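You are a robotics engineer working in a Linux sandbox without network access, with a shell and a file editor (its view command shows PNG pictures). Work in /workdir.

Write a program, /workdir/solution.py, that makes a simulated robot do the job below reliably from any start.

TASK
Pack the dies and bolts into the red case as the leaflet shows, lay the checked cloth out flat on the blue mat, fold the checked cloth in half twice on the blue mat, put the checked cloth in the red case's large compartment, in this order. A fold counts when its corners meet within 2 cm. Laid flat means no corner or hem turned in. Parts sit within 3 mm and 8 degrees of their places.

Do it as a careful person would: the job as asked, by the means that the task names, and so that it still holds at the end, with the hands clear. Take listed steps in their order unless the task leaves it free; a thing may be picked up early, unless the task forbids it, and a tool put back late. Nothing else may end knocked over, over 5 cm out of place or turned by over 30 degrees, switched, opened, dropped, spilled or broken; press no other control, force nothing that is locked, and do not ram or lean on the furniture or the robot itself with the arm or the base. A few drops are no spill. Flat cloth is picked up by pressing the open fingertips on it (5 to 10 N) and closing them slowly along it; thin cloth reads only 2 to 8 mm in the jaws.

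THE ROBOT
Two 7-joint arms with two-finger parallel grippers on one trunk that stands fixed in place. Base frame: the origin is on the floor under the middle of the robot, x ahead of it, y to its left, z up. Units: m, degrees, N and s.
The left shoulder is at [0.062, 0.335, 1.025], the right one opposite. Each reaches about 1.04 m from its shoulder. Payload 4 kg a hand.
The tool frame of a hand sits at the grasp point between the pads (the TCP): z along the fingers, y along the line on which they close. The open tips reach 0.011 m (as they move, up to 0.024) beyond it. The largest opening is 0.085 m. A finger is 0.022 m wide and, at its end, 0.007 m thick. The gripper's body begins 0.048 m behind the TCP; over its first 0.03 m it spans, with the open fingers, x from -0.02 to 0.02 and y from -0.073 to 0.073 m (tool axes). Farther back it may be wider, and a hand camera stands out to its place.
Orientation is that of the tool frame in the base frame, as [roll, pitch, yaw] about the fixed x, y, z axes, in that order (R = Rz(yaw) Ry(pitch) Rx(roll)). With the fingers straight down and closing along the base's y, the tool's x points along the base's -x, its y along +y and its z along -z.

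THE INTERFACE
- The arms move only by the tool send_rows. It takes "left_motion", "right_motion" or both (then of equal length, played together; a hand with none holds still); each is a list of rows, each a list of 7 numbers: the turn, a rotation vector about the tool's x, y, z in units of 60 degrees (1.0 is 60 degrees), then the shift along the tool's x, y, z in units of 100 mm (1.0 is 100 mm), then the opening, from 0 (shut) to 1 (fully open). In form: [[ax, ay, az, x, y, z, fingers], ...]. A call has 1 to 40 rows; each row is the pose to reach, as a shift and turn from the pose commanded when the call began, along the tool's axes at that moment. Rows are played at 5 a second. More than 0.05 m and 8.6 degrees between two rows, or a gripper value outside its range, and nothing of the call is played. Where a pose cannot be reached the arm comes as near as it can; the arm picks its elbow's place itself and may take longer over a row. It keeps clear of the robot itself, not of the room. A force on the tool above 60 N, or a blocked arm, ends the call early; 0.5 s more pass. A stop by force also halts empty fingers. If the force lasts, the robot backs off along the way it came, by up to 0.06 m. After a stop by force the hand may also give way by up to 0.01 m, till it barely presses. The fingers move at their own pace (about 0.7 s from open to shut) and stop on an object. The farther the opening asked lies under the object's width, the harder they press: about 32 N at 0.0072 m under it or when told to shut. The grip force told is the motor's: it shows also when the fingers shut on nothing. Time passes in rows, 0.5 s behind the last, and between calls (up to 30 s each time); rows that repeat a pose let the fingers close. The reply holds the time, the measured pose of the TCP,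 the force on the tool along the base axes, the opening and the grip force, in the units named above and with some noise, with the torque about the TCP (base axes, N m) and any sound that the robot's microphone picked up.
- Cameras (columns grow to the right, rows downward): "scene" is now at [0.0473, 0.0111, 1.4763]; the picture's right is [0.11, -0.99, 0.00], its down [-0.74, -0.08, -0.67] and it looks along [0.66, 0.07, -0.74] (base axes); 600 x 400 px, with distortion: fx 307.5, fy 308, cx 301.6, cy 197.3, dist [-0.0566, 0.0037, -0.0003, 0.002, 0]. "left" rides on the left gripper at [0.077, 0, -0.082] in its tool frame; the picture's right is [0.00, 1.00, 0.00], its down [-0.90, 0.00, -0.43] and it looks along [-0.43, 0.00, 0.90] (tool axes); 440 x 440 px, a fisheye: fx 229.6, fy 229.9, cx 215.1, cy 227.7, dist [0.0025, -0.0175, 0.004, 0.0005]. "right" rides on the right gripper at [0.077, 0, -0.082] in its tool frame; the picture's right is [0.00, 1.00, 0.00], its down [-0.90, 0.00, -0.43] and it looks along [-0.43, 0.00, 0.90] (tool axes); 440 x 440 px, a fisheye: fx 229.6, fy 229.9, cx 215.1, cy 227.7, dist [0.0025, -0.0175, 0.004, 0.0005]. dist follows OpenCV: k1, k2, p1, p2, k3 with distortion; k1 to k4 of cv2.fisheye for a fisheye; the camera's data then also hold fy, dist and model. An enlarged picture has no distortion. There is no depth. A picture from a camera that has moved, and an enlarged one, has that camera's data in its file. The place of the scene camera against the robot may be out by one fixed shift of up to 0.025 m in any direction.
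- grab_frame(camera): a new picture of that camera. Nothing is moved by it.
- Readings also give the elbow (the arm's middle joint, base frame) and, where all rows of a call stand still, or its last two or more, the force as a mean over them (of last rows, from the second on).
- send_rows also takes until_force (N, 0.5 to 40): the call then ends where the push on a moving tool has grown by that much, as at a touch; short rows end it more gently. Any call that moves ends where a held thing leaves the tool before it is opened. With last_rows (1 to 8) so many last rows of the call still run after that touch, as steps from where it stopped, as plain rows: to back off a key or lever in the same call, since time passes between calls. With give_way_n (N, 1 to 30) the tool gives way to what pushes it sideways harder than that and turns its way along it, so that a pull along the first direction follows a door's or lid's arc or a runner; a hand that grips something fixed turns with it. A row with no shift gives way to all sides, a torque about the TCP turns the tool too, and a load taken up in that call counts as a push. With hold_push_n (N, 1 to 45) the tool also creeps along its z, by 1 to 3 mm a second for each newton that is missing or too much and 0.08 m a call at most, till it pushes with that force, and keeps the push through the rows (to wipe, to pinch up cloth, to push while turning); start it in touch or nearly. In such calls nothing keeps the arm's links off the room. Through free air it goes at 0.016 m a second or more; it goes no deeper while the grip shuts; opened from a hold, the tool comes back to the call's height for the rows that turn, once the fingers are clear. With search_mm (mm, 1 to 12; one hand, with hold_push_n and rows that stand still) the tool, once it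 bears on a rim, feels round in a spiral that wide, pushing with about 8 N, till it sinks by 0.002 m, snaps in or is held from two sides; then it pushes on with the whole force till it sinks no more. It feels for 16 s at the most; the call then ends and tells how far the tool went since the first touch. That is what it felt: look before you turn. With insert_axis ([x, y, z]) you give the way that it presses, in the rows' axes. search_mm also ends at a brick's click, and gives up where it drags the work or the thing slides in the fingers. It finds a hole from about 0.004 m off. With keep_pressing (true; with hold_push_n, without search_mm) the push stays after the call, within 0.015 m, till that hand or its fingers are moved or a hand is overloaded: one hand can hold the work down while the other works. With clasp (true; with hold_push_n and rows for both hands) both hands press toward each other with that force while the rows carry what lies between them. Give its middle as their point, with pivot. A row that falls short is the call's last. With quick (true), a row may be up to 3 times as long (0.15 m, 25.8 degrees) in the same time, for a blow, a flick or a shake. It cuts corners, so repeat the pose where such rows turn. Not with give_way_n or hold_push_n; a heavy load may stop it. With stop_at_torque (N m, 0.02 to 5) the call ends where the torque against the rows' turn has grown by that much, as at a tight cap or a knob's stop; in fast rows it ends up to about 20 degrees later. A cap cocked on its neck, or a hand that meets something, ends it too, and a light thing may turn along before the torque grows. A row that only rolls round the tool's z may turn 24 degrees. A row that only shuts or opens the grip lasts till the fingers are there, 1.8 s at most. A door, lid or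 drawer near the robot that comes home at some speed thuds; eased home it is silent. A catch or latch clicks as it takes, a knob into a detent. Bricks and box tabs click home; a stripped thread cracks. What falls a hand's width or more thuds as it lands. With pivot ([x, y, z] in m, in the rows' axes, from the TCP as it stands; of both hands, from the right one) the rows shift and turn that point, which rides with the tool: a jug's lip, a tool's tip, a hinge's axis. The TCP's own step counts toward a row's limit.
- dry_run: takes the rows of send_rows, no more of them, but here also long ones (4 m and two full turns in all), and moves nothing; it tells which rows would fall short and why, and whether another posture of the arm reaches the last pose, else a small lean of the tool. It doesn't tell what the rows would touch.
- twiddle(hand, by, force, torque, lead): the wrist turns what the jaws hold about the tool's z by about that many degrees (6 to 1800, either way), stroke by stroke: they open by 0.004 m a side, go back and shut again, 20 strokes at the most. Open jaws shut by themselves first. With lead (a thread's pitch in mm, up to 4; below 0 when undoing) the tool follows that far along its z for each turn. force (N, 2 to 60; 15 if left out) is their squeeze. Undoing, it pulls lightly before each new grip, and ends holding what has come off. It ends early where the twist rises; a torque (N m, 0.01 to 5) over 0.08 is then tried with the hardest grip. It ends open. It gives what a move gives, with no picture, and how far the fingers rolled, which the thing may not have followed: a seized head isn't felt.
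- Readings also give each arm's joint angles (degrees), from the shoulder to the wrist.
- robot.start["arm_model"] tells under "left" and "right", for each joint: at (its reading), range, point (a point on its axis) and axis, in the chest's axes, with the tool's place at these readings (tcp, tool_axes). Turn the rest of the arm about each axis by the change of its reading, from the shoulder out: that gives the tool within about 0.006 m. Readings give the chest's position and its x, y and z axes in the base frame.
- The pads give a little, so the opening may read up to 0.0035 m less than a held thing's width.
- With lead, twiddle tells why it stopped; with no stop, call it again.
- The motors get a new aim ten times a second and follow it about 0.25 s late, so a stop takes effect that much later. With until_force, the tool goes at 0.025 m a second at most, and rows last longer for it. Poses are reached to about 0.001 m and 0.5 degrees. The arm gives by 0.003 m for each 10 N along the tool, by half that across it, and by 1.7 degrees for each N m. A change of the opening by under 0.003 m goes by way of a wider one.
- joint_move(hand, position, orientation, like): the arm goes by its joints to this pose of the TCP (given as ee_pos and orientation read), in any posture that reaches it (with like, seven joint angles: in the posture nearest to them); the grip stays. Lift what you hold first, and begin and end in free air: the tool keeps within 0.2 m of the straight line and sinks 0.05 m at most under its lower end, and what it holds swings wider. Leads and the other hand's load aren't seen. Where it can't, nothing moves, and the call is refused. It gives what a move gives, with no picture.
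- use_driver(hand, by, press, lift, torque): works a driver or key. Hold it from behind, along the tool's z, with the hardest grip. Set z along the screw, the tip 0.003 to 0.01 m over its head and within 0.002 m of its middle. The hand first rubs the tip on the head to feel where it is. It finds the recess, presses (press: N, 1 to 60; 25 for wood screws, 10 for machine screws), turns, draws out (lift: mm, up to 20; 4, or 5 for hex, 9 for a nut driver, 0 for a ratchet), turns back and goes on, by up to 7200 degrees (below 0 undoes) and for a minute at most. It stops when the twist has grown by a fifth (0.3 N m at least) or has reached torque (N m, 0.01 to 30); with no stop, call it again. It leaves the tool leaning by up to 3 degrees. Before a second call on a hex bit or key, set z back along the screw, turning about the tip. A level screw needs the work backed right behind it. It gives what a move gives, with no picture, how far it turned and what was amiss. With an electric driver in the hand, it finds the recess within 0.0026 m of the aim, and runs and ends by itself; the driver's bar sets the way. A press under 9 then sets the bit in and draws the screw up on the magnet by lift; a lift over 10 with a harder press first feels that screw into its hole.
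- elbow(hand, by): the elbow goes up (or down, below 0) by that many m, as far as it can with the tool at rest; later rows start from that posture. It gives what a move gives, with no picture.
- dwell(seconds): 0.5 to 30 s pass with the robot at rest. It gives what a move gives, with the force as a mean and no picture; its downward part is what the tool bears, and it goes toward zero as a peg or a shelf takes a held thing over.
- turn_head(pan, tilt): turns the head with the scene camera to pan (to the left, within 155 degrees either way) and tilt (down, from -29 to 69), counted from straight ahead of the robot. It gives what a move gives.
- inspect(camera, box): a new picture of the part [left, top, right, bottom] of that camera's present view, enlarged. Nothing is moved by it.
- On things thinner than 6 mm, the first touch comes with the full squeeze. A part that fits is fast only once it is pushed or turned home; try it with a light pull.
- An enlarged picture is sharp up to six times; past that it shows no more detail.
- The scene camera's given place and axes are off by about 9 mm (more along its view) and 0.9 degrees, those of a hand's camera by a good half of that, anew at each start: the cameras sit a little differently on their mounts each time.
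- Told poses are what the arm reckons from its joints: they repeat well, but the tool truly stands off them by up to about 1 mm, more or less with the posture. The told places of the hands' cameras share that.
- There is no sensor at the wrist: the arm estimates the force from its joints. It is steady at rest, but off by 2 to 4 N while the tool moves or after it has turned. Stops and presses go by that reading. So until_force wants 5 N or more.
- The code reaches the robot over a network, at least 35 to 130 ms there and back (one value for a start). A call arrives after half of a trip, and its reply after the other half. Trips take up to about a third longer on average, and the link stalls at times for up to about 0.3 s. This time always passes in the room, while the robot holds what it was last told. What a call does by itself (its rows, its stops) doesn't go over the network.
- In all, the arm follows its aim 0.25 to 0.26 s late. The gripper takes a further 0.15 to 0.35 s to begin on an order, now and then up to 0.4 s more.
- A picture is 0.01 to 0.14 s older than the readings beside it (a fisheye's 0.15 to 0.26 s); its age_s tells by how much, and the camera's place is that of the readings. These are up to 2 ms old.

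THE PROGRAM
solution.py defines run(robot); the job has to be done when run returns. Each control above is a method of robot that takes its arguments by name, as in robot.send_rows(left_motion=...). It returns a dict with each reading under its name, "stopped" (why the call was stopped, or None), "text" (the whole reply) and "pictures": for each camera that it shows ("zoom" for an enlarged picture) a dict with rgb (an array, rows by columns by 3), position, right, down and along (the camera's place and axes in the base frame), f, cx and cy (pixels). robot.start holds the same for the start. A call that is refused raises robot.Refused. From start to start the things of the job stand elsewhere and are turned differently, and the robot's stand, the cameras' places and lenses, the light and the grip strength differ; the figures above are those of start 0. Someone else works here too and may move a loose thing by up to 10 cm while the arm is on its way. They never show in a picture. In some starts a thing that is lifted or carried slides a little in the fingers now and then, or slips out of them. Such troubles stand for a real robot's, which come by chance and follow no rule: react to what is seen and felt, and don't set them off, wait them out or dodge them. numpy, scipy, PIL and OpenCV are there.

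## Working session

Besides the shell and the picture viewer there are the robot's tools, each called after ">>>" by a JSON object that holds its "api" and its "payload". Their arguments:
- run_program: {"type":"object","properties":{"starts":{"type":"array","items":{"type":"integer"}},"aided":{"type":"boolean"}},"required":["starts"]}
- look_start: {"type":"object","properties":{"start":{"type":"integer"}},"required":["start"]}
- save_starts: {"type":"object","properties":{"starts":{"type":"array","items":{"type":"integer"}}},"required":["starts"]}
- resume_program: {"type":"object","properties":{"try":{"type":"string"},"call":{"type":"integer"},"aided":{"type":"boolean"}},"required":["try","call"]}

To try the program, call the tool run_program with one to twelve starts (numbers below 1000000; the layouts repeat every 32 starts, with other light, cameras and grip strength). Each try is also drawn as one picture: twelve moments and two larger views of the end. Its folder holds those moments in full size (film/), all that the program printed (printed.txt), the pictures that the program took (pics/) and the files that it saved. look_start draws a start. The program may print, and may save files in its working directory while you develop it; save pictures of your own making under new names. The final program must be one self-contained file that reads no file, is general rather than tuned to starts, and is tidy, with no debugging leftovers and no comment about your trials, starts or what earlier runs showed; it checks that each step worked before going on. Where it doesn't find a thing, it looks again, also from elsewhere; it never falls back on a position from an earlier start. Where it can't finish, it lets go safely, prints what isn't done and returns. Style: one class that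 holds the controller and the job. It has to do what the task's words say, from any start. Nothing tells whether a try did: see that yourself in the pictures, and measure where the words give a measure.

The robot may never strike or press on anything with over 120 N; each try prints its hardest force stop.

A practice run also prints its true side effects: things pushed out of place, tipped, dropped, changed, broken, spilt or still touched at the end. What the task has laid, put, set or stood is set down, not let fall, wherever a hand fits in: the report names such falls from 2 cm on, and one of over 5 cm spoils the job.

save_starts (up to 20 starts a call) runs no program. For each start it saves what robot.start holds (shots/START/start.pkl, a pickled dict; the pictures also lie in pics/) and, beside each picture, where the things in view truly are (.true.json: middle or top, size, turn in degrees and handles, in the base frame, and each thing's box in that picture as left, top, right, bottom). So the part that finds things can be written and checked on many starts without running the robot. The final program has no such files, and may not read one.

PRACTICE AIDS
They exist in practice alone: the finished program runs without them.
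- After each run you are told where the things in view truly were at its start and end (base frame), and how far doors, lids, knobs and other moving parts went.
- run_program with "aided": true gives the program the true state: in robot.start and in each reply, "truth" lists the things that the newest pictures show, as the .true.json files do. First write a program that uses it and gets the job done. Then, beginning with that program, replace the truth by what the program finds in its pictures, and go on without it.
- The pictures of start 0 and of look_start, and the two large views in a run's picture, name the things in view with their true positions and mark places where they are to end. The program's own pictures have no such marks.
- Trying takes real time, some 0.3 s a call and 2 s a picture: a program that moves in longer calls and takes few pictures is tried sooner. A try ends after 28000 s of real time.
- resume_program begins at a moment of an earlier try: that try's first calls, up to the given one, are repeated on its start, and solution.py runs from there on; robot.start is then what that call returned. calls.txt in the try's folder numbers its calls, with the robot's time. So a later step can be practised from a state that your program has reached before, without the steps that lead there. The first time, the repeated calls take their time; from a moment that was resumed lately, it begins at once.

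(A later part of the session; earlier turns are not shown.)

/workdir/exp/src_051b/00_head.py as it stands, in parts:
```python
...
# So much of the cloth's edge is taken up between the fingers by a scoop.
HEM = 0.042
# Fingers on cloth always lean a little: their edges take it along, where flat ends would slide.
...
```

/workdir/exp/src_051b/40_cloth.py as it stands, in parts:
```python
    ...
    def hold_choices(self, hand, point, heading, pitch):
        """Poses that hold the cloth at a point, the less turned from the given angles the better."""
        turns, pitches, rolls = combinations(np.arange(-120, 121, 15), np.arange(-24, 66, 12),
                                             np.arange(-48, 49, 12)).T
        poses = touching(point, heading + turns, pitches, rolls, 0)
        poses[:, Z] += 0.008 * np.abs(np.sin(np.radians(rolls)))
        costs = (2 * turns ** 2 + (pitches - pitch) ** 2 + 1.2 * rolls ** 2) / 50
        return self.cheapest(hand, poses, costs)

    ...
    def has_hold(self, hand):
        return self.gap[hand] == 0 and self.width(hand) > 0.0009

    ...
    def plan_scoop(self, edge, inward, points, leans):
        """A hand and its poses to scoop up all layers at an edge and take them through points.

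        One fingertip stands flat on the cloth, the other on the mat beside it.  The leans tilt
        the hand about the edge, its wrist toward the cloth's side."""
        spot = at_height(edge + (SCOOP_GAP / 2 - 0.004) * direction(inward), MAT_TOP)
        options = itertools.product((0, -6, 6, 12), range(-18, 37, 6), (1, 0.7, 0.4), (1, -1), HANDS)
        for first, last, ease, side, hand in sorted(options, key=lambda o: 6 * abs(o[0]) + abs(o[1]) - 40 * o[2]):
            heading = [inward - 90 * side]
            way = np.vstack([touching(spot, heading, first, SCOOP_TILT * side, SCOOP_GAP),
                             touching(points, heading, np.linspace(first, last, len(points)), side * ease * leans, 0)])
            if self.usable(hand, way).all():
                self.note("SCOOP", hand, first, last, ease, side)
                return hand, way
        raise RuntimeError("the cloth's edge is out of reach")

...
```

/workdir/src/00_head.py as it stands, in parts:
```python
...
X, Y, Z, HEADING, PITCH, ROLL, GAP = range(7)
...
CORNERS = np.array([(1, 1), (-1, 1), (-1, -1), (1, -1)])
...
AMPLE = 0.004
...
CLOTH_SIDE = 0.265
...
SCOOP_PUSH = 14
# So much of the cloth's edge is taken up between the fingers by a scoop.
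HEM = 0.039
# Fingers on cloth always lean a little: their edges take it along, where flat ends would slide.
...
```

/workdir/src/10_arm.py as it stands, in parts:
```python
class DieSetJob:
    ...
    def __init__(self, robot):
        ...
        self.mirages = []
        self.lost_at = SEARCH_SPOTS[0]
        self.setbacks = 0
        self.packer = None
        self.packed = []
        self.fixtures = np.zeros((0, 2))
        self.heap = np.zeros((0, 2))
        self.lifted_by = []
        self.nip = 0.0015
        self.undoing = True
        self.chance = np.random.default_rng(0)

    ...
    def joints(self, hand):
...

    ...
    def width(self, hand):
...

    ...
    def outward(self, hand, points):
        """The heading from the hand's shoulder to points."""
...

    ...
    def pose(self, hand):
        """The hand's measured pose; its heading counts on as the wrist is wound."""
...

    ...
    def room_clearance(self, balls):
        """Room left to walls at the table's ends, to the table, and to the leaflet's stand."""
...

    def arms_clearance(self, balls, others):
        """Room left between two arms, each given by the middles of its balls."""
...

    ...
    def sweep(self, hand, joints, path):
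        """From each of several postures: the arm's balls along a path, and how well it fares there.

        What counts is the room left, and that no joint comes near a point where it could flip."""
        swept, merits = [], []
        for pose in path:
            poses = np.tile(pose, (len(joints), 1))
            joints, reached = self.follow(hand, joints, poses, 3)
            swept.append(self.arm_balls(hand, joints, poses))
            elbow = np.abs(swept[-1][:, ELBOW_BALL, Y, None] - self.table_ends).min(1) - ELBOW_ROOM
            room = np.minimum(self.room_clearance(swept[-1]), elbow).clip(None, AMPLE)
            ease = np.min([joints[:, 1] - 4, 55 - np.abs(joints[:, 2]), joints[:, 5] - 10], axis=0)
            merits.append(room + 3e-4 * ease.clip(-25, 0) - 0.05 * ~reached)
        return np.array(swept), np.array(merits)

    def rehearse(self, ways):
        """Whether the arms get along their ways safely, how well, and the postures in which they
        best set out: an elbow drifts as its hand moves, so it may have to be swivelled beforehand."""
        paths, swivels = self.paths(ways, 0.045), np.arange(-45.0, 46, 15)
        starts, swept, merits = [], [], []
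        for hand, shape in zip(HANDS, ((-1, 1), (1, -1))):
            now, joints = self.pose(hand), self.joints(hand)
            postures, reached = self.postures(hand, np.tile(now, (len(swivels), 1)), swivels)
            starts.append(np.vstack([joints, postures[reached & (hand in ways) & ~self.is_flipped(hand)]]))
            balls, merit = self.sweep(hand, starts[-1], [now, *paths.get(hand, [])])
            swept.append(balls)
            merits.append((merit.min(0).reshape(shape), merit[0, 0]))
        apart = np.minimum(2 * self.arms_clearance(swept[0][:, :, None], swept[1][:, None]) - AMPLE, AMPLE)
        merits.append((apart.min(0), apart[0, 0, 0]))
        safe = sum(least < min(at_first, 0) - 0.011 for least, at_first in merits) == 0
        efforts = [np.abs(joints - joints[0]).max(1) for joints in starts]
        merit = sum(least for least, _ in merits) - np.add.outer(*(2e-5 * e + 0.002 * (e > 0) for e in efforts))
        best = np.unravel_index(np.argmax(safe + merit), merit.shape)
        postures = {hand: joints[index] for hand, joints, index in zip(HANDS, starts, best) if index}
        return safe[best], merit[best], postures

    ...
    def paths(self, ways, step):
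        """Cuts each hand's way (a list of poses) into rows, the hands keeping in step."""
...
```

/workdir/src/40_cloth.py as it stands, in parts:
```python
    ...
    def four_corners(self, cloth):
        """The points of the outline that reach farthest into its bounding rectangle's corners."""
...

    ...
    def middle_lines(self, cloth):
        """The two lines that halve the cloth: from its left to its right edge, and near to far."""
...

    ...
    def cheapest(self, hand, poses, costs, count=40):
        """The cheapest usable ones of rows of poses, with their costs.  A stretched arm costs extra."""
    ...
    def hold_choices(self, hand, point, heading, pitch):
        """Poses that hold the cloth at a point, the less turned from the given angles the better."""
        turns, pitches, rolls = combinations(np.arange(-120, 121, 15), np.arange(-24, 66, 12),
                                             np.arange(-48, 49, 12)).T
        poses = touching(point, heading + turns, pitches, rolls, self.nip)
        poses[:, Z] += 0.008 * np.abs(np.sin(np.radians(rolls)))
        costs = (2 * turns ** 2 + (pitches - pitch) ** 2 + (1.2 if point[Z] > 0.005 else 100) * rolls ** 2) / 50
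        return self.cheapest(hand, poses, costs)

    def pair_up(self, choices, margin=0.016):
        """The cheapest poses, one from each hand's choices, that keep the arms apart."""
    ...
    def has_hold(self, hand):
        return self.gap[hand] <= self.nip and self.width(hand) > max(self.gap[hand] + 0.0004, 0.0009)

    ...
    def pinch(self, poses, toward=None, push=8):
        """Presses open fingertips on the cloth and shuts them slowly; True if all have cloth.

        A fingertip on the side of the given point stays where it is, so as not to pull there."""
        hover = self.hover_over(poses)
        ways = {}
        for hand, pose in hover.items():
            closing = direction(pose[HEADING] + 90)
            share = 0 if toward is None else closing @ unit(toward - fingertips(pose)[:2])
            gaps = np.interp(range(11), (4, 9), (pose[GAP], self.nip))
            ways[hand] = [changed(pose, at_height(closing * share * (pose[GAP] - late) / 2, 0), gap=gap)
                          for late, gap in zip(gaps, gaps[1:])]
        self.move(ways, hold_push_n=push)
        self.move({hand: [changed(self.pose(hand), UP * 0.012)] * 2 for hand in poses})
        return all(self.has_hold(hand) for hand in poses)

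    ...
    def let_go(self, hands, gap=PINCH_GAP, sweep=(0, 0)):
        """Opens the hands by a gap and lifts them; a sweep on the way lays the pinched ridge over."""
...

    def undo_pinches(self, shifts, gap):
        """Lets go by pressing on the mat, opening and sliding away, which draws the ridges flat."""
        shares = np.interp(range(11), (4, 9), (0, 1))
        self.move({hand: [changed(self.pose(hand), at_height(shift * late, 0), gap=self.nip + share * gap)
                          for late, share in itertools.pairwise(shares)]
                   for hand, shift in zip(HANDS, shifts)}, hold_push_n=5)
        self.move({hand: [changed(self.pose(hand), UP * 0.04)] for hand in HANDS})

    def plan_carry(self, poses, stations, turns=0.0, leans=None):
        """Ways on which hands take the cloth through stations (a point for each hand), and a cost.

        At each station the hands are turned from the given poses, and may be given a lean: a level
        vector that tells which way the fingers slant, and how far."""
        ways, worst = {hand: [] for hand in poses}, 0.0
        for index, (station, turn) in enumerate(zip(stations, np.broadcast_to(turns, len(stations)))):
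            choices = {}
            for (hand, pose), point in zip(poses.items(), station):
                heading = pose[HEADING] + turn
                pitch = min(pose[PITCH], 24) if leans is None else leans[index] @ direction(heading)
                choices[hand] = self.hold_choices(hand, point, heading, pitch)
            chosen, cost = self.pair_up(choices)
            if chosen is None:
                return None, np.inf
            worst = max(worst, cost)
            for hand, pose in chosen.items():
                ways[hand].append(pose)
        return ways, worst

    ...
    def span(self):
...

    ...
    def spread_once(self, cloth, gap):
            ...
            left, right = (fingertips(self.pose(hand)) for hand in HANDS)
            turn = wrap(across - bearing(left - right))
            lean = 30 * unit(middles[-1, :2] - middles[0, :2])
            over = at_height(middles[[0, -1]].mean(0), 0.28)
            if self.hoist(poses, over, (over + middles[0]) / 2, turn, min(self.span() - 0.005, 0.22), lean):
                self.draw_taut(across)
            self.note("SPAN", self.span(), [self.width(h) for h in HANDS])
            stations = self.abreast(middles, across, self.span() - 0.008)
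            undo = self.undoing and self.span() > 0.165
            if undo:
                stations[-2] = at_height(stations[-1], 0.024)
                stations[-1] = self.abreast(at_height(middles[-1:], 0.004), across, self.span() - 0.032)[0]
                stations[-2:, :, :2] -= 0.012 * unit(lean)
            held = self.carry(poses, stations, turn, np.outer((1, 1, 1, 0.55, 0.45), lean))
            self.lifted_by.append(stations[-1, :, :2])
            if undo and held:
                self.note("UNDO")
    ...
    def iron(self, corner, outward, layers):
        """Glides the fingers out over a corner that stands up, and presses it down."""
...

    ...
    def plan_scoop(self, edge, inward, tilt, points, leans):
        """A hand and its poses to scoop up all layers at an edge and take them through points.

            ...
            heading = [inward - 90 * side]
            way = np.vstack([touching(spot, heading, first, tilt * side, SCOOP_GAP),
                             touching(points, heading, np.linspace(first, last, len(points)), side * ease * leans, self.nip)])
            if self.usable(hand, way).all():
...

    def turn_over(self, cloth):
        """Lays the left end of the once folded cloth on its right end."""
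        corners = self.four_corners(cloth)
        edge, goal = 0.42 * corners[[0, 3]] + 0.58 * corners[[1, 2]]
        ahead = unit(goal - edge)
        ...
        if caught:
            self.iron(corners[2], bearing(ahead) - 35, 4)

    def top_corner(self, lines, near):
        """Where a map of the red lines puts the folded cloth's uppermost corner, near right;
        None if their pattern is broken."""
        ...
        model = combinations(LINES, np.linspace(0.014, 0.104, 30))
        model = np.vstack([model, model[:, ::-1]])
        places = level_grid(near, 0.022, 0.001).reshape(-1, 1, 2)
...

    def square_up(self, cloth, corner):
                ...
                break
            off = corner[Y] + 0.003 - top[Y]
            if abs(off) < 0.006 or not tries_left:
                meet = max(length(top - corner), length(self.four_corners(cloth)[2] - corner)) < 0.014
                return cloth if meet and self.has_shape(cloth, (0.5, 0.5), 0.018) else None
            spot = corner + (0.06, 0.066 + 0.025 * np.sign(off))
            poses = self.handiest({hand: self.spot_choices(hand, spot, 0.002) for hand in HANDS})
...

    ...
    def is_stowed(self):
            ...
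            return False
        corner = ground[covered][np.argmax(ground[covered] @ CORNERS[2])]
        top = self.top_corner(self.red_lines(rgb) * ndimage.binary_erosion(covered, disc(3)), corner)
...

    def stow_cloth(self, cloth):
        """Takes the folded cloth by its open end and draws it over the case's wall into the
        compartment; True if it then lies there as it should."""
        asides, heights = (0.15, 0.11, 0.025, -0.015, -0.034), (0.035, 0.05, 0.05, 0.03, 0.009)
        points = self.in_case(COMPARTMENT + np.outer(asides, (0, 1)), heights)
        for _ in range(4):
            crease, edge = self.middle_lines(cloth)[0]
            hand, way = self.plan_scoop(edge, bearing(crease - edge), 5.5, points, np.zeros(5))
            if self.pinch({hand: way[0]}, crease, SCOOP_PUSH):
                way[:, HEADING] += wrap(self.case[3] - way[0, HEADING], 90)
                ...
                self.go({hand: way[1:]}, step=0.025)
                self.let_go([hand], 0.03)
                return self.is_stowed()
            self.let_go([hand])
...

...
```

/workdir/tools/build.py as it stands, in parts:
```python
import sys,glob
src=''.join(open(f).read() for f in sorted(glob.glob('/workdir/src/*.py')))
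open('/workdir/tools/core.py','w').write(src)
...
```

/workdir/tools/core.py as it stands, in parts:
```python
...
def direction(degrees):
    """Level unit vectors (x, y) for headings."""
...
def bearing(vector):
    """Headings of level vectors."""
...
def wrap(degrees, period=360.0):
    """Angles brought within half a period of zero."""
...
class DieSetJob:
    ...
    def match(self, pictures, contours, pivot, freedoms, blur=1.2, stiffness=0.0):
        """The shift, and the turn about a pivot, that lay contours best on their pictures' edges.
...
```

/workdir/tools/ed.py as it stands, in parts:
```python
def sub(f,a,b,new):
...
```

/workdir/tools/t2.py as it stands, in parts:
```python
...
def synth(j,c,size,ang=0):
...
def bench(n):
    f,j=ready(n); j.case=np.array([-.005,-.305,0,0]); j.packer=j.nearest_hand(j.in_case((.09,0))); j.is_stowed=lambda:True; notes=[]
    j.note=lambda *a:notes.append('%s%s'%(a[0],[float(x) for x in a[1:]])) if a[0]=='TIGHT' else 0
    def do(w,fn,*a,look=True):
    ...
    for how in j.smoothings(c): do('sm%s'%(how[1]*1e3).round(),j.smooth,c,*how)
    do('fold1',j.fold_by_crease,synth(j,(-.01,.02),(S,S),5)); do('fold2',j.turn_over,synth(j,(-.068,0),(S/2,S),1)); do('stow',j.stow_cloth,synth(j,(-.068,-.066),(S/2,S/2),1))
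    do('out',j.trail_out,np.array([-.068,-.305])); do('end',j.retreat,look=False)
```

```bash
cd /workdir; cp -r src exp/src_052; cat tools/ed.py; cd tools; cat > /tmp/e.py <<'E'
from ed import *
import re
sub('10_arm.py',"        self.nip = 0.0015\n        self.undoing = True\n","") if 0 else None
def R(f,a,b,n=1):
    p='/workdir/src/'+f if '/' not in f else f; s=open(p).read(); assert s.count(a)>=1,(f,a); assert n==0 or s.count(a)==n,(f,a,s.count(a)); open(p,'w').write(s.replace(a,b))
A='10_arm.py'; C='40_cloth.py'
R(A,"        self.nip = 0.0015\n        self.undoing = True\n","")
R(A,'''        """From each of several postures: the arm's balls along a path, and how well it fares there.

        What counts is the room left, and that no joint comes near a point where it could flip."""
        swept, merits = [], []
''','''        """From each of several postures: the arm's balls along a path, the room left there, and a
        forfeit where it falls short or a joint comes near a point where it could flip."""
        swept, rooms, forfeits = [], [], []
''')
R(A,'''            room = np.minimum(self.room_clearance(swept[-1]), elbow).clip(None, AMPLE)
            ease = np.min([joints[:, 1] - 4, 55 - np.abs(joints[:, 2]), joints[:, 5] - 10], axis=0)
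            merits.append(room + 3e-4 * ease.clip(-25, 0) - 0.05 * ~reached)
        return np.array(swept), np.array(merits)
''','''            rooms.append(np.minimum(self.room_clearance(swept[-1]), elbow).clip(None, AMPLE))
            ease = np.min([joints[:, 1] - 4, 55 - np.abs(joints[:, 2]), joints[:, 5] - 16], axis=0)
            forfeits.append(0.05 * ~reached - 4e-4 * ease.clip(-30, 0))
        return np.array(swept), np.array(rooms), np.max(forfeits, axis=0)
''')
R(A,'''        starts, swept, merits = [], [], []
''','''        starts, swept, safe, merit = [], [], True, 0.0
''')
R(A,'''            balls, merit = self.sweep(hand, starts[-1], [now, *paths.get(hand, [])])
            swept.append(balls)
            merits.append((merit.min(0).reshape(shape), merit[0, 0]))
        apart = np.minimum(2 * self.arms_clearance(swept[0][:, :, None], swept[1][:, None]) - AMPLE, AMPLE)
        merits.append((apart.min(0), apart[0, 0, 0]))
        safe = sum(least < min(at_first, 0) - 0.011 for least, at_first in merits) == 0
        efforts = [np.abs(joints - joints[0]).max(1) for joints in starts]
        merit = sum(least for least, _ in merits) - np.add.outer(*(2e-5 * e + 0.002 * (e > 0) for e in efforts))
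''','''            balls, room, forfeit = self.sweep(hand, starts[-1], [now, *paths.get(hand, [])])
            swept.append(balls)
            effort = np.abs(starts[-1] - joints).max(1)
            safe = safe & (room.min(0) > min(room[0, 0], 0) - 0.011).reshape(shape)
            merit = merit + (room.min(0) - forfeit - 2e-5 * effort - 0.002 * (effort > 0)).reshape(shape)
        apart = self.arms_clearance(swept[0][:, :, None], swept[1][:, None]).clip(None, AMPLE)
        safe &= apart.min(0) > min(apart[0, 0, 0], 0) - 0.02
        merit += 2 * apart.min(0) - AMPLE
''')
R(C,"pitches, rolls, self.nip)","pitches, rolls, 0)")
R(C,'''        return self.cheapest(hand, poses, costs)

    def pair_up''','''        unwound = np.abs(poses[:, HEADING] - self.outward(hand, point)) < 150
        return self.cheapest(hand, poses[unwound], costs[unwound])

    def pair_up''')
R(C,"                heading = pose[HEADING] + turn\n","                out = self.outward(hand, pose)\n                heading = out + wrap(pose[HEADING] - out) + turn\n")
R(C,"return self.gap[hand] <= self.nip and self.width(hand) > max(self.gap[hand] + 0.0004, 0.0009)","return self.gap[hand] == 0 and self.width(hand) > 0.0009")
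R(C,"(pose[GAP], self.nip)","(pose[GAP], 0)")
R(C,"gap=self.nip + share * gap","gap=share * gap")
R(C,"undo = self.undoing and self.span()","undo = self.span()")
R(C,"side * ease * leans, self.nip)","side * ease * leans, 0)")
# mirrored second fold, stow by the crease
R(C,"Lays the left end of the once folded cloth on its right end.","Lays the right end of the once folded cloth on its left end.")
R(C,"edge, goal = 0.42","goal, edge = 0.42")
R(C,"self.iron(corners[2], bearing(ahead) - 35, 4)","self.iron(corners[1], bearing(ahead) + 35, 4)")
R(C,"uppermost corner, near right;","uppermost corner, near left;")
R(C,"model = np.vstack([model, model[:, ::-1]])","model = np.vstack([model, model[:, ::-1]]) * (1, -1)")
R(C,"off = corner[Y] + 0.003 - top[Y]","off = corner[Y] - 0.003 - top[Y]")
R(C,"self.four_corners(cloth)[2]","self.four_corners(cloth)[1]",2)
R(C,"(0.06, 0.066 + 0.025 * np.sign(off))","(0.06, -0.066 + 0.025 * np.sign(off))")
R(C,"ground[covered] @ CORNERS[2]","ground[covered] @ CORNERS[1]")
R(C,"by its open end and draws","by its last crease and draws")
R(C,'''            crease, edge = self.middle_lines(cloth)[0]
            hand, way = self.plan_scoop(edge, bearing(crease - edge), 5.5, points, np.zeros(5))
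            if self.pinch({hand: way[0]}, crease, SCOOP_PUSH):''','''            hems, crease = self.middle_lines(cloth)[0]
            hand, way = self.plan_scoop(crease, bearing(hems - crease), 2.5, points, np.zeros(5))
            if self.pinch({hand: way[0]}, hems, SCOOP_PUSH):''')
R(C,"(0.15, 0.11, 0.025, -0.015, -0.034), (0.035, 0.05, 0.05, 0.03, 0.009)","(0.2, 0.12, 0.025, -0.02, -0.036), (0.025, 0.05, 0.05, 0.035, 0.012)")
R(C,"self.let_go([hand], 0.03)\n","self.let_go([hand], 0.016, 0.018 * direction(self.case[3] - 90))\n")
R('00_head.py',"HEM = 0.039","HEM = 0.042")
E
sed -i '3d' /tmp/e.py; PYTHONPATH=. python3 /tmp/e.py; cat >> ed.py <<'E'
def R(f,a,b,n=1):
    p='/workdir/src/'+f if '/' not in f else f; s=open(p).read(); assert s.count(a)>=1,(f,a); assert n==0 or s.count(a)==n,(f,a,s.count(a)); open(p,'w').write(s.replace(a,b))
E
cd ..; grep -n "nip\|has_hold" src/*.py exp/src_051b/40_cloth.py | cut -c1-160; grep -n -A1 "def has_hold" exp/src_051b/40_cloth.py; python3 tools/build.py; cd tools; python3 t2.py 12 24 1 3
```

```text
def sub(f,a,b,new):
    f='/workdir/'+('' if '/' in f else 'src/')+f;s=open(f).read();i=s.index(a);j=s.index(b,i+1) if b else len(s);open(f,'w').write(s[:i]+new+s[j:])
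def rep(f,a,new):
    f='/workdir/'+('' if '/' in f else 'src/')+f;s=open(f).read();assert s.count(a)==1,(s.count(a),a);open(f,'w').write(s.replace(a,new))
src/10_arm.py:265:        count = int(abs(angle - now) / (20 if pose[Z] < 0.12 or self.has_hold(hand) else 50)) + 1
src/40_cloth.py:194:    def has_hold(self, hand):
src/40_cloth.py:217:        return all(self.has_hold(hand) for hand in poses)
src/40_cloth.py:274:        return all(self.has_hold(hand) for hand in poses)
src/90_run.py:6:        holding = {hand: self.pose(hand) for hand in HANDS if self.has_hold(hand)}
exp/src_051b/40_cloth.py:186:    def has_hold(self, hand):
exp/src_051b/40_cloth.py:209:        return all(self.has_hold(hand) for hand in poses)
exp/src_051b/40_cloth.py:257:        return all(self.has_hold(hand) for hand in poses)
186:    def has_hold(self, hand):
187-        return self.gap[hand] == 0 and self.width(hand) > 0.0009

 12: aside 18s; trail 17s; spread 26s; sm[ -1. -28.] 15s; sm[-15.  -4.] 12s; sm[15. -1.] 11s; sm[-3. 15.] 12s; fold1 26s sw1; fold2 25s sw2; stow 15s; out 19s; end 9s; 
 24: aside 20s sw1; trail 17s; spread 28s; sm[ -1. -28.] 13s; sm[-15.  -4.] 12s; sm[15. -1.] 12s; sm[-3. 15.] 13s; fold1 25s sw1; fold2 23s; stow 16s; out 20s; end 8s; 
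 1: aside 17s; trail 17s; spread 30s; sm[ -1. -28.] 14s; sm[-15.  -4.] 12s; sm[15. -1.] 3s False; sm[-3. 15.] 10s; fold1 25s; fold2 27s sw2; stow 14s; out 20s; end 7s; 
 3: aside 20s; trail 20s; spread 30s; sm[ -1. -28.] 14s; sm[-15.  -4.] 12s; sm[15. -1.] 3s False; sm[-3. 15.] 9s; fold1 25s sw1; fold2 24s; stow 13s; out 18s; end 8s; 
```

```bash
cd /workdir/tools; sed -i "s/synth(j,(-.068,-.066)/synth(j,(-.068,.066)/; s/if a\[0\]=='TIGHT' else 0/if a[0]=='TIGHT' else notes.append(str(a[1:])) if a[0]=='SCOOP' else 0/" t2.py; cat > t43.py <<'E'
from t2 import *
dy=float(sys.argv[1])
for n in map(int,sys.argv[2:]):
    f,j,do=bench(n); S=CLOTH_SIDE; print('\n',n,end=': ')
    do('fold2',j.turn_over,synth(j,(-.068,dy),(S/2,S),1)); do('stow',j.stow_cloth,synth(j,(-.068,.066+dy),(S/2,S/2),1))
E
python3 t43.py 0 12 15 21 25 13 24 1 3 5 0 2 4 6 8
```

```text
 12: fold2 21s ('left', 0, 0, 1, 1); stow 17s ('right', 0, 0, 1, 1); 
 15: fold2 23s sw2 ('left', 0, 0, 1, 1); stow 17s ('right', 0, 0, 1, 1); 
 21: fold2 21s ('left', 0, 0, 1, 1); stow 17s ('right', 0, 0, 1, 1); 
 25: fold2 22s sw1 ('left', 0, 0, 1, 1); stow 17s ('right', 0, 0, 1, 1); 
 13: fold2 21s ('left', 0, 0, 1, 1); stow 17s ('right', 0, 0, 1, 1); 
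 24: fold2 23s sw1 ('left', 0, 0, 1, 1); stow 15s ('left', 0, 18, 1, 1); 
 1: fold2 25s sw2 ('left', 0, 0, 1, 1); stow 15s ('left', 0, 0, 1, 1); 
 3: fold2 23s ('right', 0, 0, 1, 1); stow 15s ('right', 0, 0, 1, 1); 
 5: fold2 23s ('right', 0, 0, 1, 1); stow 15s ('right', 0, 0, 1, 1); 
 0: fold2 23s sw2 ('left', 0, 0, 1, 1); stow 17s ('right', 0, 0, 1, 1); 
 2: fold2 23s sw2 ('left', 0, 0, 1, 1); stow 17s ('right', 0, 0, 1, 1); 
 4: fold2 23s sw2 ('left', 0, 0, 1, 1); stow 17s ('right', 0, 0, 1, 1); 
 6: fold2 22s sw1 ('left', 0, 0, 1, 1); stow 17s ('right', 0, 0, 1, 1); 
 8: fold2 21s ('left', 0, 0, 1, 1); stow 17s ('right', 0, 0, 1, 1); 
```

```bash
cd /workdir; grep -n "quick" exp/*.py exp/*.txt | cut -c1-220; cd tools; python3 tv.py 5 165 0.75 052_281:31,40,51,57,63,69,75,85,91,97,103,109,119,125,131,141 052_277:33,43,53,75
```

```text
(no output)
```

View /workdir/view/a.png

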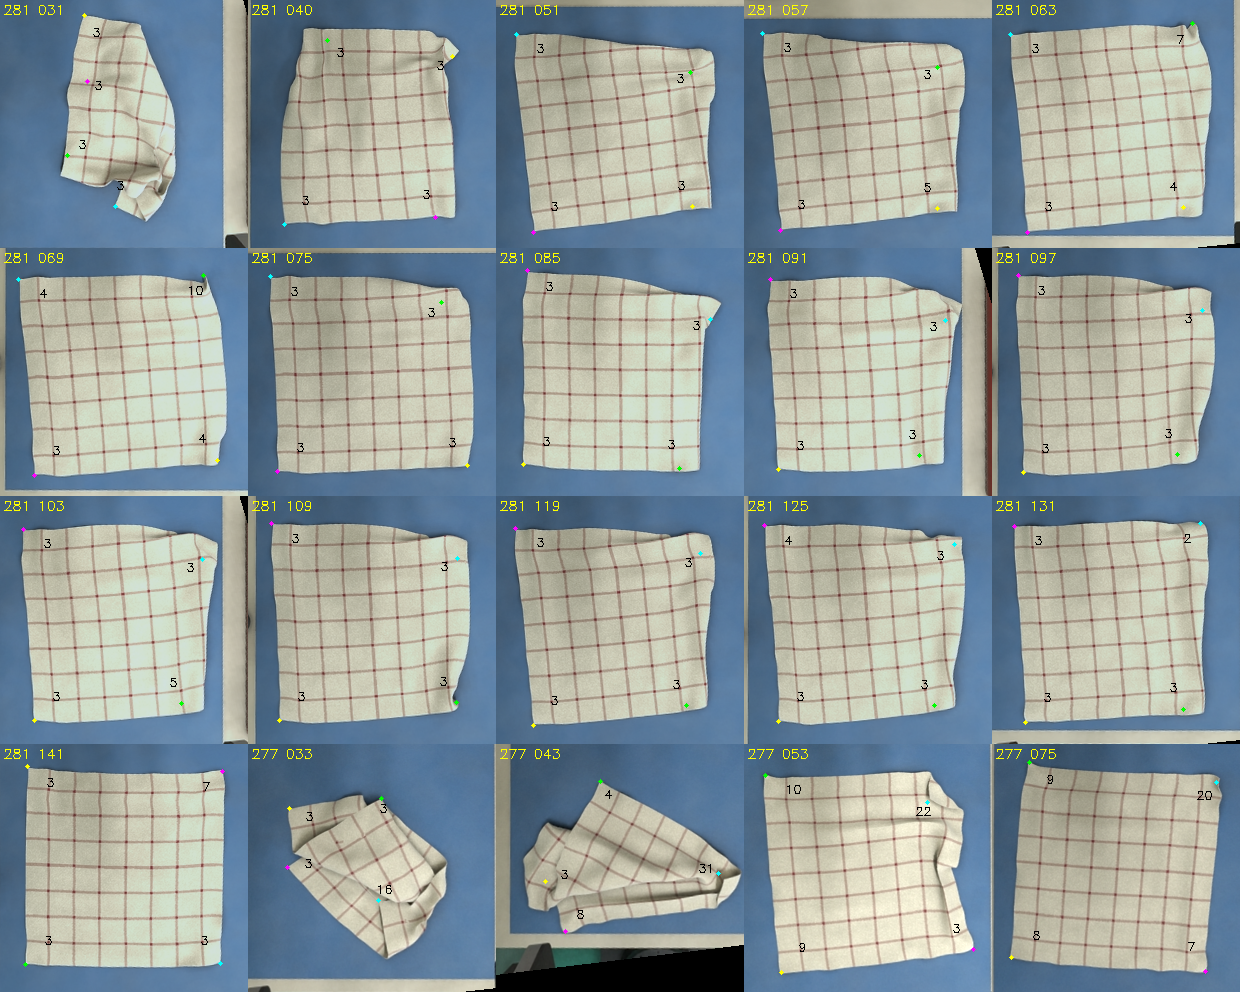

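```bash
cd /workdir/tools; cat > t44.py <<'E'
# per lay: pinch distance to nearest true corner, pitch, span, defect at that corner afterwards
import sys,re,glob,numpy as np,ast
N=r'-?\d*\.?\d+(?:e-?\d+)?'
for r in sys.argv[1:]:
 for d in sorted(glob.glob(f'/workdir/runs/{r}_*')):
    st=d.split('start')[1]; f=None
    if r=='052' and st not in('259','262','277','281'): continue
    for l in open(d+'/log.txt'):
        m=re.match(r'\[(\d+) (\d+)s (\d+)r\] (\S*)(.*)',l)
        if not m: continue
        n,t,real,k,x=m.groups()
        if k=='PAIR': f=[float(v) for v in re.findall(N,x)]; C0=C; a0=a; sp=None; car=[]
        if f and k=='SPAN': sp=[float(v) for v in re.findall(N,x)]
        if f and k=='CARRY': car=[w[-1] for w in ast.literal_eval(x.strip().replace(']] [[',']],[['))]
        if k=='CLOTH':
            C=np.array(ast.literal_eval(x[x.index('[['):x.index(']]')+2]))*1000
            try: a=float(x.split()[0])/.265**2*100
            except: a=0
            if f and sp and a>75 and a0>70:
                P=np.array(f[3:7]).reshape(2,2)*1000; ch=np.degrees(np.arctan2(*(P[0]-P[1])[::-1])); out=[]
                for i in(0,1):
                    D=np.linalg.norm(C0[:,:2]-P[i],axis=1); c=D.argmin()
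                    diag=np.linalg.norm(C[c,:2]-C[:,:2],axis=1).max()
                    out.append('d%2d p%3d h%3d tw%3d r%3d w%.1f ->%3d'%(D[c],f[8+2*i],(f[7+2*i]-ch+90)%180-90,(car[i][0]-f[2]-(f[7+2*i]-ch)+180)%360-180,car[i][2],sp[1+i]*1e3,375-diag))
                print(st,n,'%d>%d'%(a0,a),'turn%4d'%((f[2]-ch+180)%360-180),'sp%d'%(sp[0]*1e3),' | '.join(out))
            f=None
E
python3 t44.py 051 052
```

```text
128 300 97>87 turn  11 sp191 d34 p 12 h 89 tw  0 r  0 w1.9 -> 59 | d34 p-12 h 89 tw  0 r  0 w1.7 -> 43
128 333 94>91 turn   0 sp193 d32 p-12 h 89 tw  0 r  0 w1.9 -> 57 | d28 p 12 h 89 tw  0 r  0 w1.9 -> 13
129 263 74>82 turn -79 sp176 d35 p-12 h-89 tw -1 r  0 w1.9 -> 65 | d28 p 24 h-89 tw -1 r 24 w1.9 -> 26
131 265 73>78 turn   1 sp167 d24 p 30 h-45 tw  2 r  0 w1.6 -> 73 | d28 p-12 h 89 tw  2 r  0 w1.6 -> 86
131 274 78>87 turn  93 sp180 d29 p 24 h 88 tw  0 r-24 w1.6 -> 19 | d28 p-12 h 88 tw  0 r  0 w1.6 -> 80
131 301 94>90 turn  90 sp196 d30 p 24 h-89 tw  1 r-24 w1.6 -> 44 | d39 p-12 h-89 tw  1 r  0 w1.2 -> 15
133 182 76>84 turn  -1 sp191 d34 p 30 h-57 tw  0 r 12 w1.6 -> 22 | d17 p 12 h-87 tw  0 r  0 w1.6 ->115
133 219 88>91 turn  82 sp190 d39 p 24 h-89 tw  1 r-24 w1.6 -> 28 | d31 p-12 h-89 tw  1 r  0 w2.1 -> 34
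133 362 74>95 turn  15 sp212 d22 p 36 h-45 tw  1 r  0 w2.1 -> 20 | d26 p 12 h 89 tw  1 r  0 w1.6 -> 19
133 402 96>93 turn   1 sp197 d35 p 30 h-59 tw  0 r 12 w1.6 ->  7 | d33 p 12 h-89 tw  0 r  0 w1.6 -> 34
133 447 97>92 turn  -3 sp199 d32 p 18 h-59 tw  1 r 12 w1.6 ->  9 | d32 p-12 h-89 tw  1 r  0 w1.6 -> 33
138 380 89>91 turn   0 sp176 d34 p 24 h-89 tw  1 r  0 w2.0 -> 17 | d12 p 24 h-89 tw  1 r  0 w1.5 -> 40
138 407 95>86 turn  -2 sp176 d28 p-12 h 89 tw  0 r  0 w2.0 -> 65 | d39 p-12 h 89 tw  0 r  0 w2.0 -> 29
142 281 90>91 turn   3 sp192 d37 p-12 h-88 tw  0 r  0 w1.6 ->  7 | d21 p 12 h-88 tw  0 r  0 w1.6 ->102
142 314 91>87 turn   0 sp187 d34 p-12 h-89 tw  0 r  0 w1.6 -> 10 | d25 p-12 h-89 tw  0 r  0 w1.6 -> 96
142 347 93>91 turn  91 sp194 d32 p 36 h-75 tw  3 r  0 w1.6 -> 18 | d25 p 12 h 89 tw  3 r  0 w1.6 -> 21
142 470 72>75 turn  -2 sp161 d25 p-12 h 88 tw  0 r  0 w1.6 -> 79 | d21 p 12 h 88 tw  0 r  0 w1.6 ->103
142 479 75>84 turn  -7 sp150 d30 p 12 h-87 tw  0 r  0 w1.6 -> 34 | d27 p 24 h-72 tw  0 r  0 w2.0 -> 85
142 506 92>84 turn   8 sp163 d28 p 30 h 88 tw  0 r  0 w1.6 -> 24 | d34 p 24 h 88 tw  0 r 12 w1.2 ->100
144 341 73>76 turn  -1 sp164 d19 p 12 h 89 tw  0 r  0 w1.9 -> 87 | d37 p 12 h 89 tw  0 r  0 w1.9 -> 39
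144 350 76>88 turn  89 sp197 d27 p 24 h-60 tw  3 r-12 w1.6 -> 52 | d34 p 12 h 89 tw  3 r  0 w1.9 -> 18
144 464 70>95 turn  88 sp220 d34 p 30 h-59 tw  2 r  0 w1.6 -> 16 | d33 p 12 h-89 tw  2 r  0 w1.9 -> 15
146 309 76>92 turn  -8 sp177 d36 p 12 h-89 tw  0 r  0 w1.5 -> 13 | d16 p 18 h-89 tw  0 r 12 w1.5 -> 56
146 354 97>91 turn   5 sp191 d36 p-12 h 89 tw  0 r  0 w2.5 -> 51 | d35 p 12 h 89 tw  0 r  0 w2.1 -> 13
259 58 72>84 turn  64 sp175 d30 p 48 h 78 tw-27 r  0 w1.7 -> 51 | d45 p 12 h-86 tw  2 r  0 w2.0 -> 26
259 86 95>95 turn  96 sp190 d27 p 18 h 87 tw 30 r-12 w2.0 -> 21 | d33 p-12 h 87 tw  0 r  0 w1.7 ->  9
262 134 87>87 turn  -5 sp179 d34 p 12 h-87 tw -1 r  0 w2.0 -> 29 | d35 p 30 h-87 tw -1 r  0 w1.7 -> 34
262 157 89>88 turn  95 sp200 d31 p 30 h-58 tw-11 r  0 w1.7 -> 22 | d31 p 12 h-88 tw  3 r  0 w2.0 -> 26
277 75 94>96 turn  -2 sp227 d37 p 12 h 89 tw  0 r  0 w1.5 -> 10 | d18 p 30 h 89 tw  0 r  0 w1.1 -> 15
281 51 78>84 turn -83 sp203 d35 p 12 h-88 tw -3 r  0 w1.7 -> 46 | d14 p 48 h 61 tw 11 r  0 w2.5 -> 75
281 85 93>85 turn -93 sp200 d35 p 12 h 88 tw 11 r  0 w1.7 -> 43 | d31 p 48 h 43 tw 26 r  0 w1.1 -> 59
281 119 90>87 turn   3 sp192 d36 p 12 h 88 tw  0 r  0 w2.0 -> 47 | d15 p 24 h 88 tw  0 r  0 w1.7 -> 55
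281 141 90>95 turn -94 sp199 d35 p 12 h 89 tw 10 r  0 w2.0 ->  8 | d34 p 42 h 59 tw 10 r  0 w1.7 ->  5
```

```bash
cd /workdir; cat exp/e10.py exp/e11.py exp/e12.py exp/e13.py | cut -c1-210; for d in runs/0[0-2]*; do grep -ho "tip_choices(hand, cloth, point, [^,]*" $d/solution.py 2>/dev/null | sed "s|^|${d:5:3} |"; done | uniq -c
```

```text
class E(Dev):
    SPREADS=8
    def is_corner(self,c,t): return bool(length(self.own()[:,:2]-t.point).min()<.010 and t.angle<125)
    def peek(self,*a):
        super().peek(*a); self.note('HANG',[self.width(h) for h in HANDS],self.own().round(3).tolist())
    def flaw(self,c):
        f=super().flaw(c); self.note('flaw',round(f,4)); return f
    def find_heap(self): return self.tt(self.true('checked cloth')[0]['centre'])[:2]
    def clear_mat(self,T):
        P=[self.tt(t['centre']) for t in T if 'die' in t['name'] and 'case' not in t['name']]
        for i,c in enumerate(P):
            if c[1]<.205:
                h='left'; G=level_grid((-.125,.30),(.055,.06),.01).reshape(-1,2)
                d=G[np.argmax(length(G[:,None]-np.array(P)[:,:2]).min(1))]; P[i]=np.array([*d,c[2]])
                for pt in range(0,70,5):
                    g=np.array([*c+UP*.015,0,pt,0,.06]); g[0]-=.012*np.sin(np.radians(pt)); g[2]-=.012*(1-np.cos(np.radians(pt))); e=changed(g,P[i]-c)
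                    if self.usable(h,np.array([g,e])).all(): break
                self.travel({h:g}); self.move({h:[changed(g,gap=0)]*2+[changed(g,UP*.06,gap=0),changed(e,UP*.06,gap=0),changed(e,gap=0),changed(e,gap=0),e,e]})
def run(robot):
    s=E(robot); T=robot.start['truth']; v=int(robot.start['pictures']['scene']['f']*10)
    try:
        s.find_workplace(); s.travel({s.near_hand:s.rest[s.near_hand]}) if s.near_hand=='right' else 0; s.clear_mat(T); s.readings['truth']=T
        if s.near_hand=='right': s.travel({'left':s.rest['left']})
        s.trail_out(s.find_heap())
        c=s.spread_cloth(); g=(.024,.032)[v%2]; s.note('VAR',g)
        s.fold(s.creases_of(c),np.array([-.06,0]),(0,180),g); c=s.look_at_cloth()
        s.fold(s.creases_of(c)[1:],np.array([-.06,-.05]),(-90,),.04); c=s.look_at_cloth()
    except Exception: s.note(traceback.format_exc()); print('EXC')
def run(robot):
    s=E.resume(robot,'015'); s.SPREADS=4
    try:
        try: c=s.spread_cloth()
        except RuntimeError: c=s.look_at_cloth()
        s.fold(s.creases_of(c),np.array([-.06,0]),(0,180),.03); c=s.look_at_cloth()
        s.fold(s.creases_of(c)[1:],np.array([-.06,-.05]),(-90,),.04); c=s.look_at_cloth()
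    except Exception: s.note(traceback.format_exc()); print('EXC')
FROM='015_start11'
def go(s):
    c=s.see(); K=s.four_corners(c)  # FL NL NR FR
    L,R=K[0]+(-.023,-.027),K[3]+(-.023,.027)
    P={'left':s.mid(L,0,15,.03),'right':s.mid(R,0,20,.03)}
    s.pinch(P,(L+R)/2); sp=s.span()
    two=lambda x,z,sp:{'left':s.at((x,sp/2,z),0,15),'right':s.at((x,-sp/2,z),0,22)}
    s.thru(two(0,.2,sp),two(-.1,.28,sp),step=.035); s.draw_taut(90); sp=s.span()-.006; s.note('SPAN',sp)
    s.thru(*[two(q[0],q[2],sp) for q in s.trailing(np.array([.115,0]),0,.235,.06)],step=.03)
    s.let_go(HANDS); c=s.see(); K=s.four_corners(c)
    s.rub({'left':s.mid(K[1]+(.025,-.03),0,15,0),'right':s.mid(K[2]+(.025,.03),0,15,0)},{'left':(-.03,.003),'right':(-.03,-.003)})
    c=s.see(); K=s.four_corners(c)
    s.rub({'left':s.mid(K[0]+(-.025,-.015),0,15,0),'right':s.mid(K[3]+(-.025,.015),0,22,0)},{'left':(.02,.012),'right':(.02,-.012)})
    c=s.see()
FROM='020_start11'
def go(s):
    c=tent3(s,s.see())
     10 015 tip_choices(hand, cloth, point, heading
      1 016 tip_choices(hand, cloth, point, chord + 90
      1 017 tip_choices(hand, cloth, point, chord + 90
      1 018 tip_choices(hand, cloth, point, chord + 90
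      1 019 tip_choices(hand, cloth, point, chord + 90
      1 020 tip_choices(hand, cloth, point, chord + 90
      1 021 tip_choices(hand, cloth, point, chord + 90
      1 022 tip_choices(hand, cloth, point, chord + 90
      1 023 tip_choices(hand, cloth, point, chord + 90
      1 024 tip_choices(hand, cloth, point, chord + 90
      1 025 tip_choices(hand, cloth, point, chord + 90
      1 026 tip_choices(hand, cloth, point, chord + 90
      1 027 tip_choices(hand, cloth, point, chord + 90
      2 028 tip_choices(hand, cloth, point, chord + 90
      2 029 tip_choices(hand, cloth, point, chord + 90
```

```bash
cd /workdir; grep -n "tip_choices(hand" -B6 -A2 runs/015_start11/solution.py | cut -c1-150; grep -h -E "PAIR" runs/015_*/log.txt | head -5 | cut -c1-200; for f in e6 e7 e8 e9; do echo "== $f"; cut -c1-190 exp/$f.py | head -22; done
```

```text
870-            cost = self.strain(self.abreast(middles, across, 0.22)) + 0.3 * abs(wrap(across - chord))
871-            options.append((cost + self.strain([points]), across, middles))
872-        cost, across, middles = min(options, key=lambda option: option[0])
873-        if np.isinf(cost):
874-            return cost, None, across, middles
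875-        poses, awkward = self.pair_up({
876:            hand: self.tip_choices(hand, cloth, point, heading, gap)
877-            for hand, point, heading in zip(HANDS, points, (chord + 180, chord))})
878-        return cost + awkward, poses, across, middles
[35 102s 160r] PAIR 0.6820408956418372 225.7458187119186 90 [array([-0.1136, -0.0451]), array([ 0.0144, -0.043 ])] [array([352.008,  30.   ]), array([-7.992, 12.   ])]
[25 74s 146r] PAIR 0.7338870598707224 228.67951138237026 90 [array([-0.0034, -0.0141]), array([-0.114 , -0.0438])] [array([13.0436, 12.    ]), array([13.0436, 36.    ])]
[41 122s 309r] PAIR 0.5533237467191218 113.07444029050234 90 [array([0.034 , 0.0282]), array([-0.058 , -0.1166])] [array([409.7973,  12.    ]), array([64.7973, 12.    ])]
[50 151s 401r] PAIR 0.7 126.84482983949573 90 [array([-0.033,  0.115]), array([-0.0569, -0.09  ])] [array([263.8273,  12.    ]), array([83.8273, 12.    ])]
[59 182s 486r] PAIR 1.0 131.74332071898533 90 [array([0.0756, 0.1279]), array([ 0.0819, -0.0986])] [array([286.4037,  12.    ]), array([61.4037, 18.    ])]
== e6
FROM='007_start7'
def go(s):
    edge=dict(left=lambda x:.142+(x-.066)*.1,right=lambda x:-.122)
    # x, (inner finger's inset, gap, pitch, roll) for each hand
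    for x,L,R in ((.04,(.016,.026,15,3),(.016,.026,15,0)),(-.02,(.016,.026,0,3),(.024,.034,0,3)),(-.08,(.024,.034,15,3),(.010,.02,15,4)),
                  (.04,(.036,.026,15,0),(.028,.018,15,0)),(-.02,(.05,.04,0,0),(.022,.014,20,0))):
        P={}
        for h,sg,(i,g,p,r) in (('left',1,L),('right',-1,R)):
            P[h]=s.at(h,(x,edge[h](x)-sg*(i-g/2),.002),0,g,p); P[h][ROLL]=-sg*r
        s.pinch2(P,dict(left=-90,right=90),lift=.015)
        s.note('RES',L,s.width('left'),R,s.width('right'))
        if L[0]<.03:
            for h in HANDS: s.close_up(h)
        s.move({h:[changed(P[h],UP*.006,gap=0),changed(P[h],UP*.006),changed(P[h],UP*.006),changed(P[h],UP*.03)] for h in HANDS})
    s.look_at_cloth()
== e7
FROM='011_start7'
def go(s):
    C=s.own(); a,b=(C[3]+C[0])/2,(C[2]+C[1])/2; g=.036; a[0]-=.008
    assert s.pinch({'left':s.at('left',(a[0],a[1]-.016,.002),-90,g,15),'right':s.at('right',(b[0],b[1]+.016,.002),90,g,15)})
    sp=.228
    s.thru(s.two(-.05,.17,sp,90,15),s.two(-.17,.16,sp,90,15),step=.03)
    s.peek(); s.note('OWN',s.own().round(3).tolist())
    s.thru(s.two(-.14,.115,sp,90,15),s.two(-.03,.025,sp,90,15),s.two(.03,.005,sp,90,15),step=.025)
    s.let_go(HANDS)
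    s.look_at_cloth()
    for g,n,p,y in ((.04,7,12,.0),(.06,10,0,.0),(.085,10,10,0)):
        P=s.at('left',(-.03,y,.003),0,g,p)
        s.travel({'left':changed(P,UP*.004)},.05)
        s.move({'left':[changed(P,UP*(.004+tip_reach(k*g)-tip_reach(g)),gap=k*g) for k in (1,1,1,*np.linspace(1,0,int(g/.006)),0)]},hold_push_n=n)
        s.move({'left':[changed(s.pose('left'),UP*.02)]*2})
        s.peek(); s.note('RES',g,n,p,s.width('left'),s.own().round(3).tolist())
        s.move({'left':[changed(P,UP*(.004+tip_reach(0)-tip_reach(g)),gap=0)]})
        s.move({'left':[changed(P,UP*(.004+tip_reach(k*g)-tip_reach(g)),gap=k*g) for k in (0,0,*np.linspace(0,1,int(g/.01)),1)]},hold_push_n=5)
        s.move({'left':[changed(s.pose('left'),UP*.03)]})
    s.look_at_cloth()
== e8
FROM='012_start7'
def go(s):
    h='left'; g=.04; x=-.028
    def pin(h,P,n=8):
        g=P[GAP]; s.travel({h:changed(P,UP*.004)},.05)
        s.move({h:[changed(P,UP*(.004+tip_reach(k*g)-tip_reach(g)),gap=k*g) for k in (1,1,1,1,*np.linspace(1,0,int(g/.008)),0)]},hold_push_n=n)
    pin(h,s.at(h,(x,-.002,.003),0,g,10))
    s.move({h:[s.at(h,(x,0,.17),0,0,10),s.at(h,(x,.12,.16),0,0,10)]},step=.03)
    s.peek(); s.note('OWN',s.width(h),s.own().round(3).tolist())
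    s.move({h:[s.at(h,(x,y,z),0,0,10) for y,z in((.09,.115),(-.02,.03),(-.08,.007))]},step=.025)
    s.let_go([h]); s.look_at_cloth()
    h='right'; c=s.tt(s.true('checked cloth')[0]['centre'])
    s.travel({'left':s.rest['left']})
    pin(h,s.at(h,(c[0],c[1],.004),0,.04,12))
    s.move({h:[s.at(h,(c[0],c[1],.12),0,0,12)]},step=.03)
    s.peek(); s.note('OWN',s.width(h),s.own().round(3).tolist())
    s.move({h:[s.at(h,(-.068,-.305,z),0,0,0) for z in (.12,.012)]},step=.03)
    s.let_go([h]); s.travel({h:s.rest[h]})
    s.peek([[-.2,-.2,0],[-.2,-.42,0],[.1,-.2,.05],[.1,-.42,.05]]); s.note('OWN',s.true('checked cloth'))
== e9
FROM='013_start7'
def go(s):
    d=pickle.load(open('/workdir/runs/013_start7/p008.pkl','rb')); c=s.cloth_in(s.prepare(d['pic'],'left')); o=c.outline
    x=(o[:,0].min()+o[:,0].max())/2; y=o[abs(o[:,0]-x)<.01,1].min(); s.note('OWN',x,y)
    h='right'; g=.04
    s.travel({'left':s.rest['left']})
    P=s.at(h,(x,y+.028-g/2,.004),0,g,10); P[ROLL]=4
    s.pinch2({h:P},{h:90},lift=.008)
    s.close_up(h); s.note('OWN',s.width(h),s.own().round(3).tolist())
    s.move({h:[s.at(h,p,0,0,10) for p in((-.068,-.14,.025),(-.068,-.19,.05),(-.068,-.28,.05))]},step=.025)
    s.peek([[-.2,-.1,0],[-.2,-.42,0],[.1,-.1,.05],[.1,-.42,.05]])
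    s.move({h:[s.at(h,p,0,0,10) for p in((-.068,-.35,.035),(-.068,-.368,.012))]},step=.025)
    p=s.pose(h); s.move({h:[changed(p,(0,.002,0),gap=.016)]*3+[changed(p,(0,.002,.04),gap=.016)]},step=.015)
    s.travel({h:s.viewpoint(h,np.array([-.068,-.305]),.1,.25)})
    s.enlarge(h,at_height(level_grid((-.068,-.305),.1,.05),0)); s.note('OWN',s.own().round(3).tolist(),s.true('checked cloth')[0]['top_z'])
```

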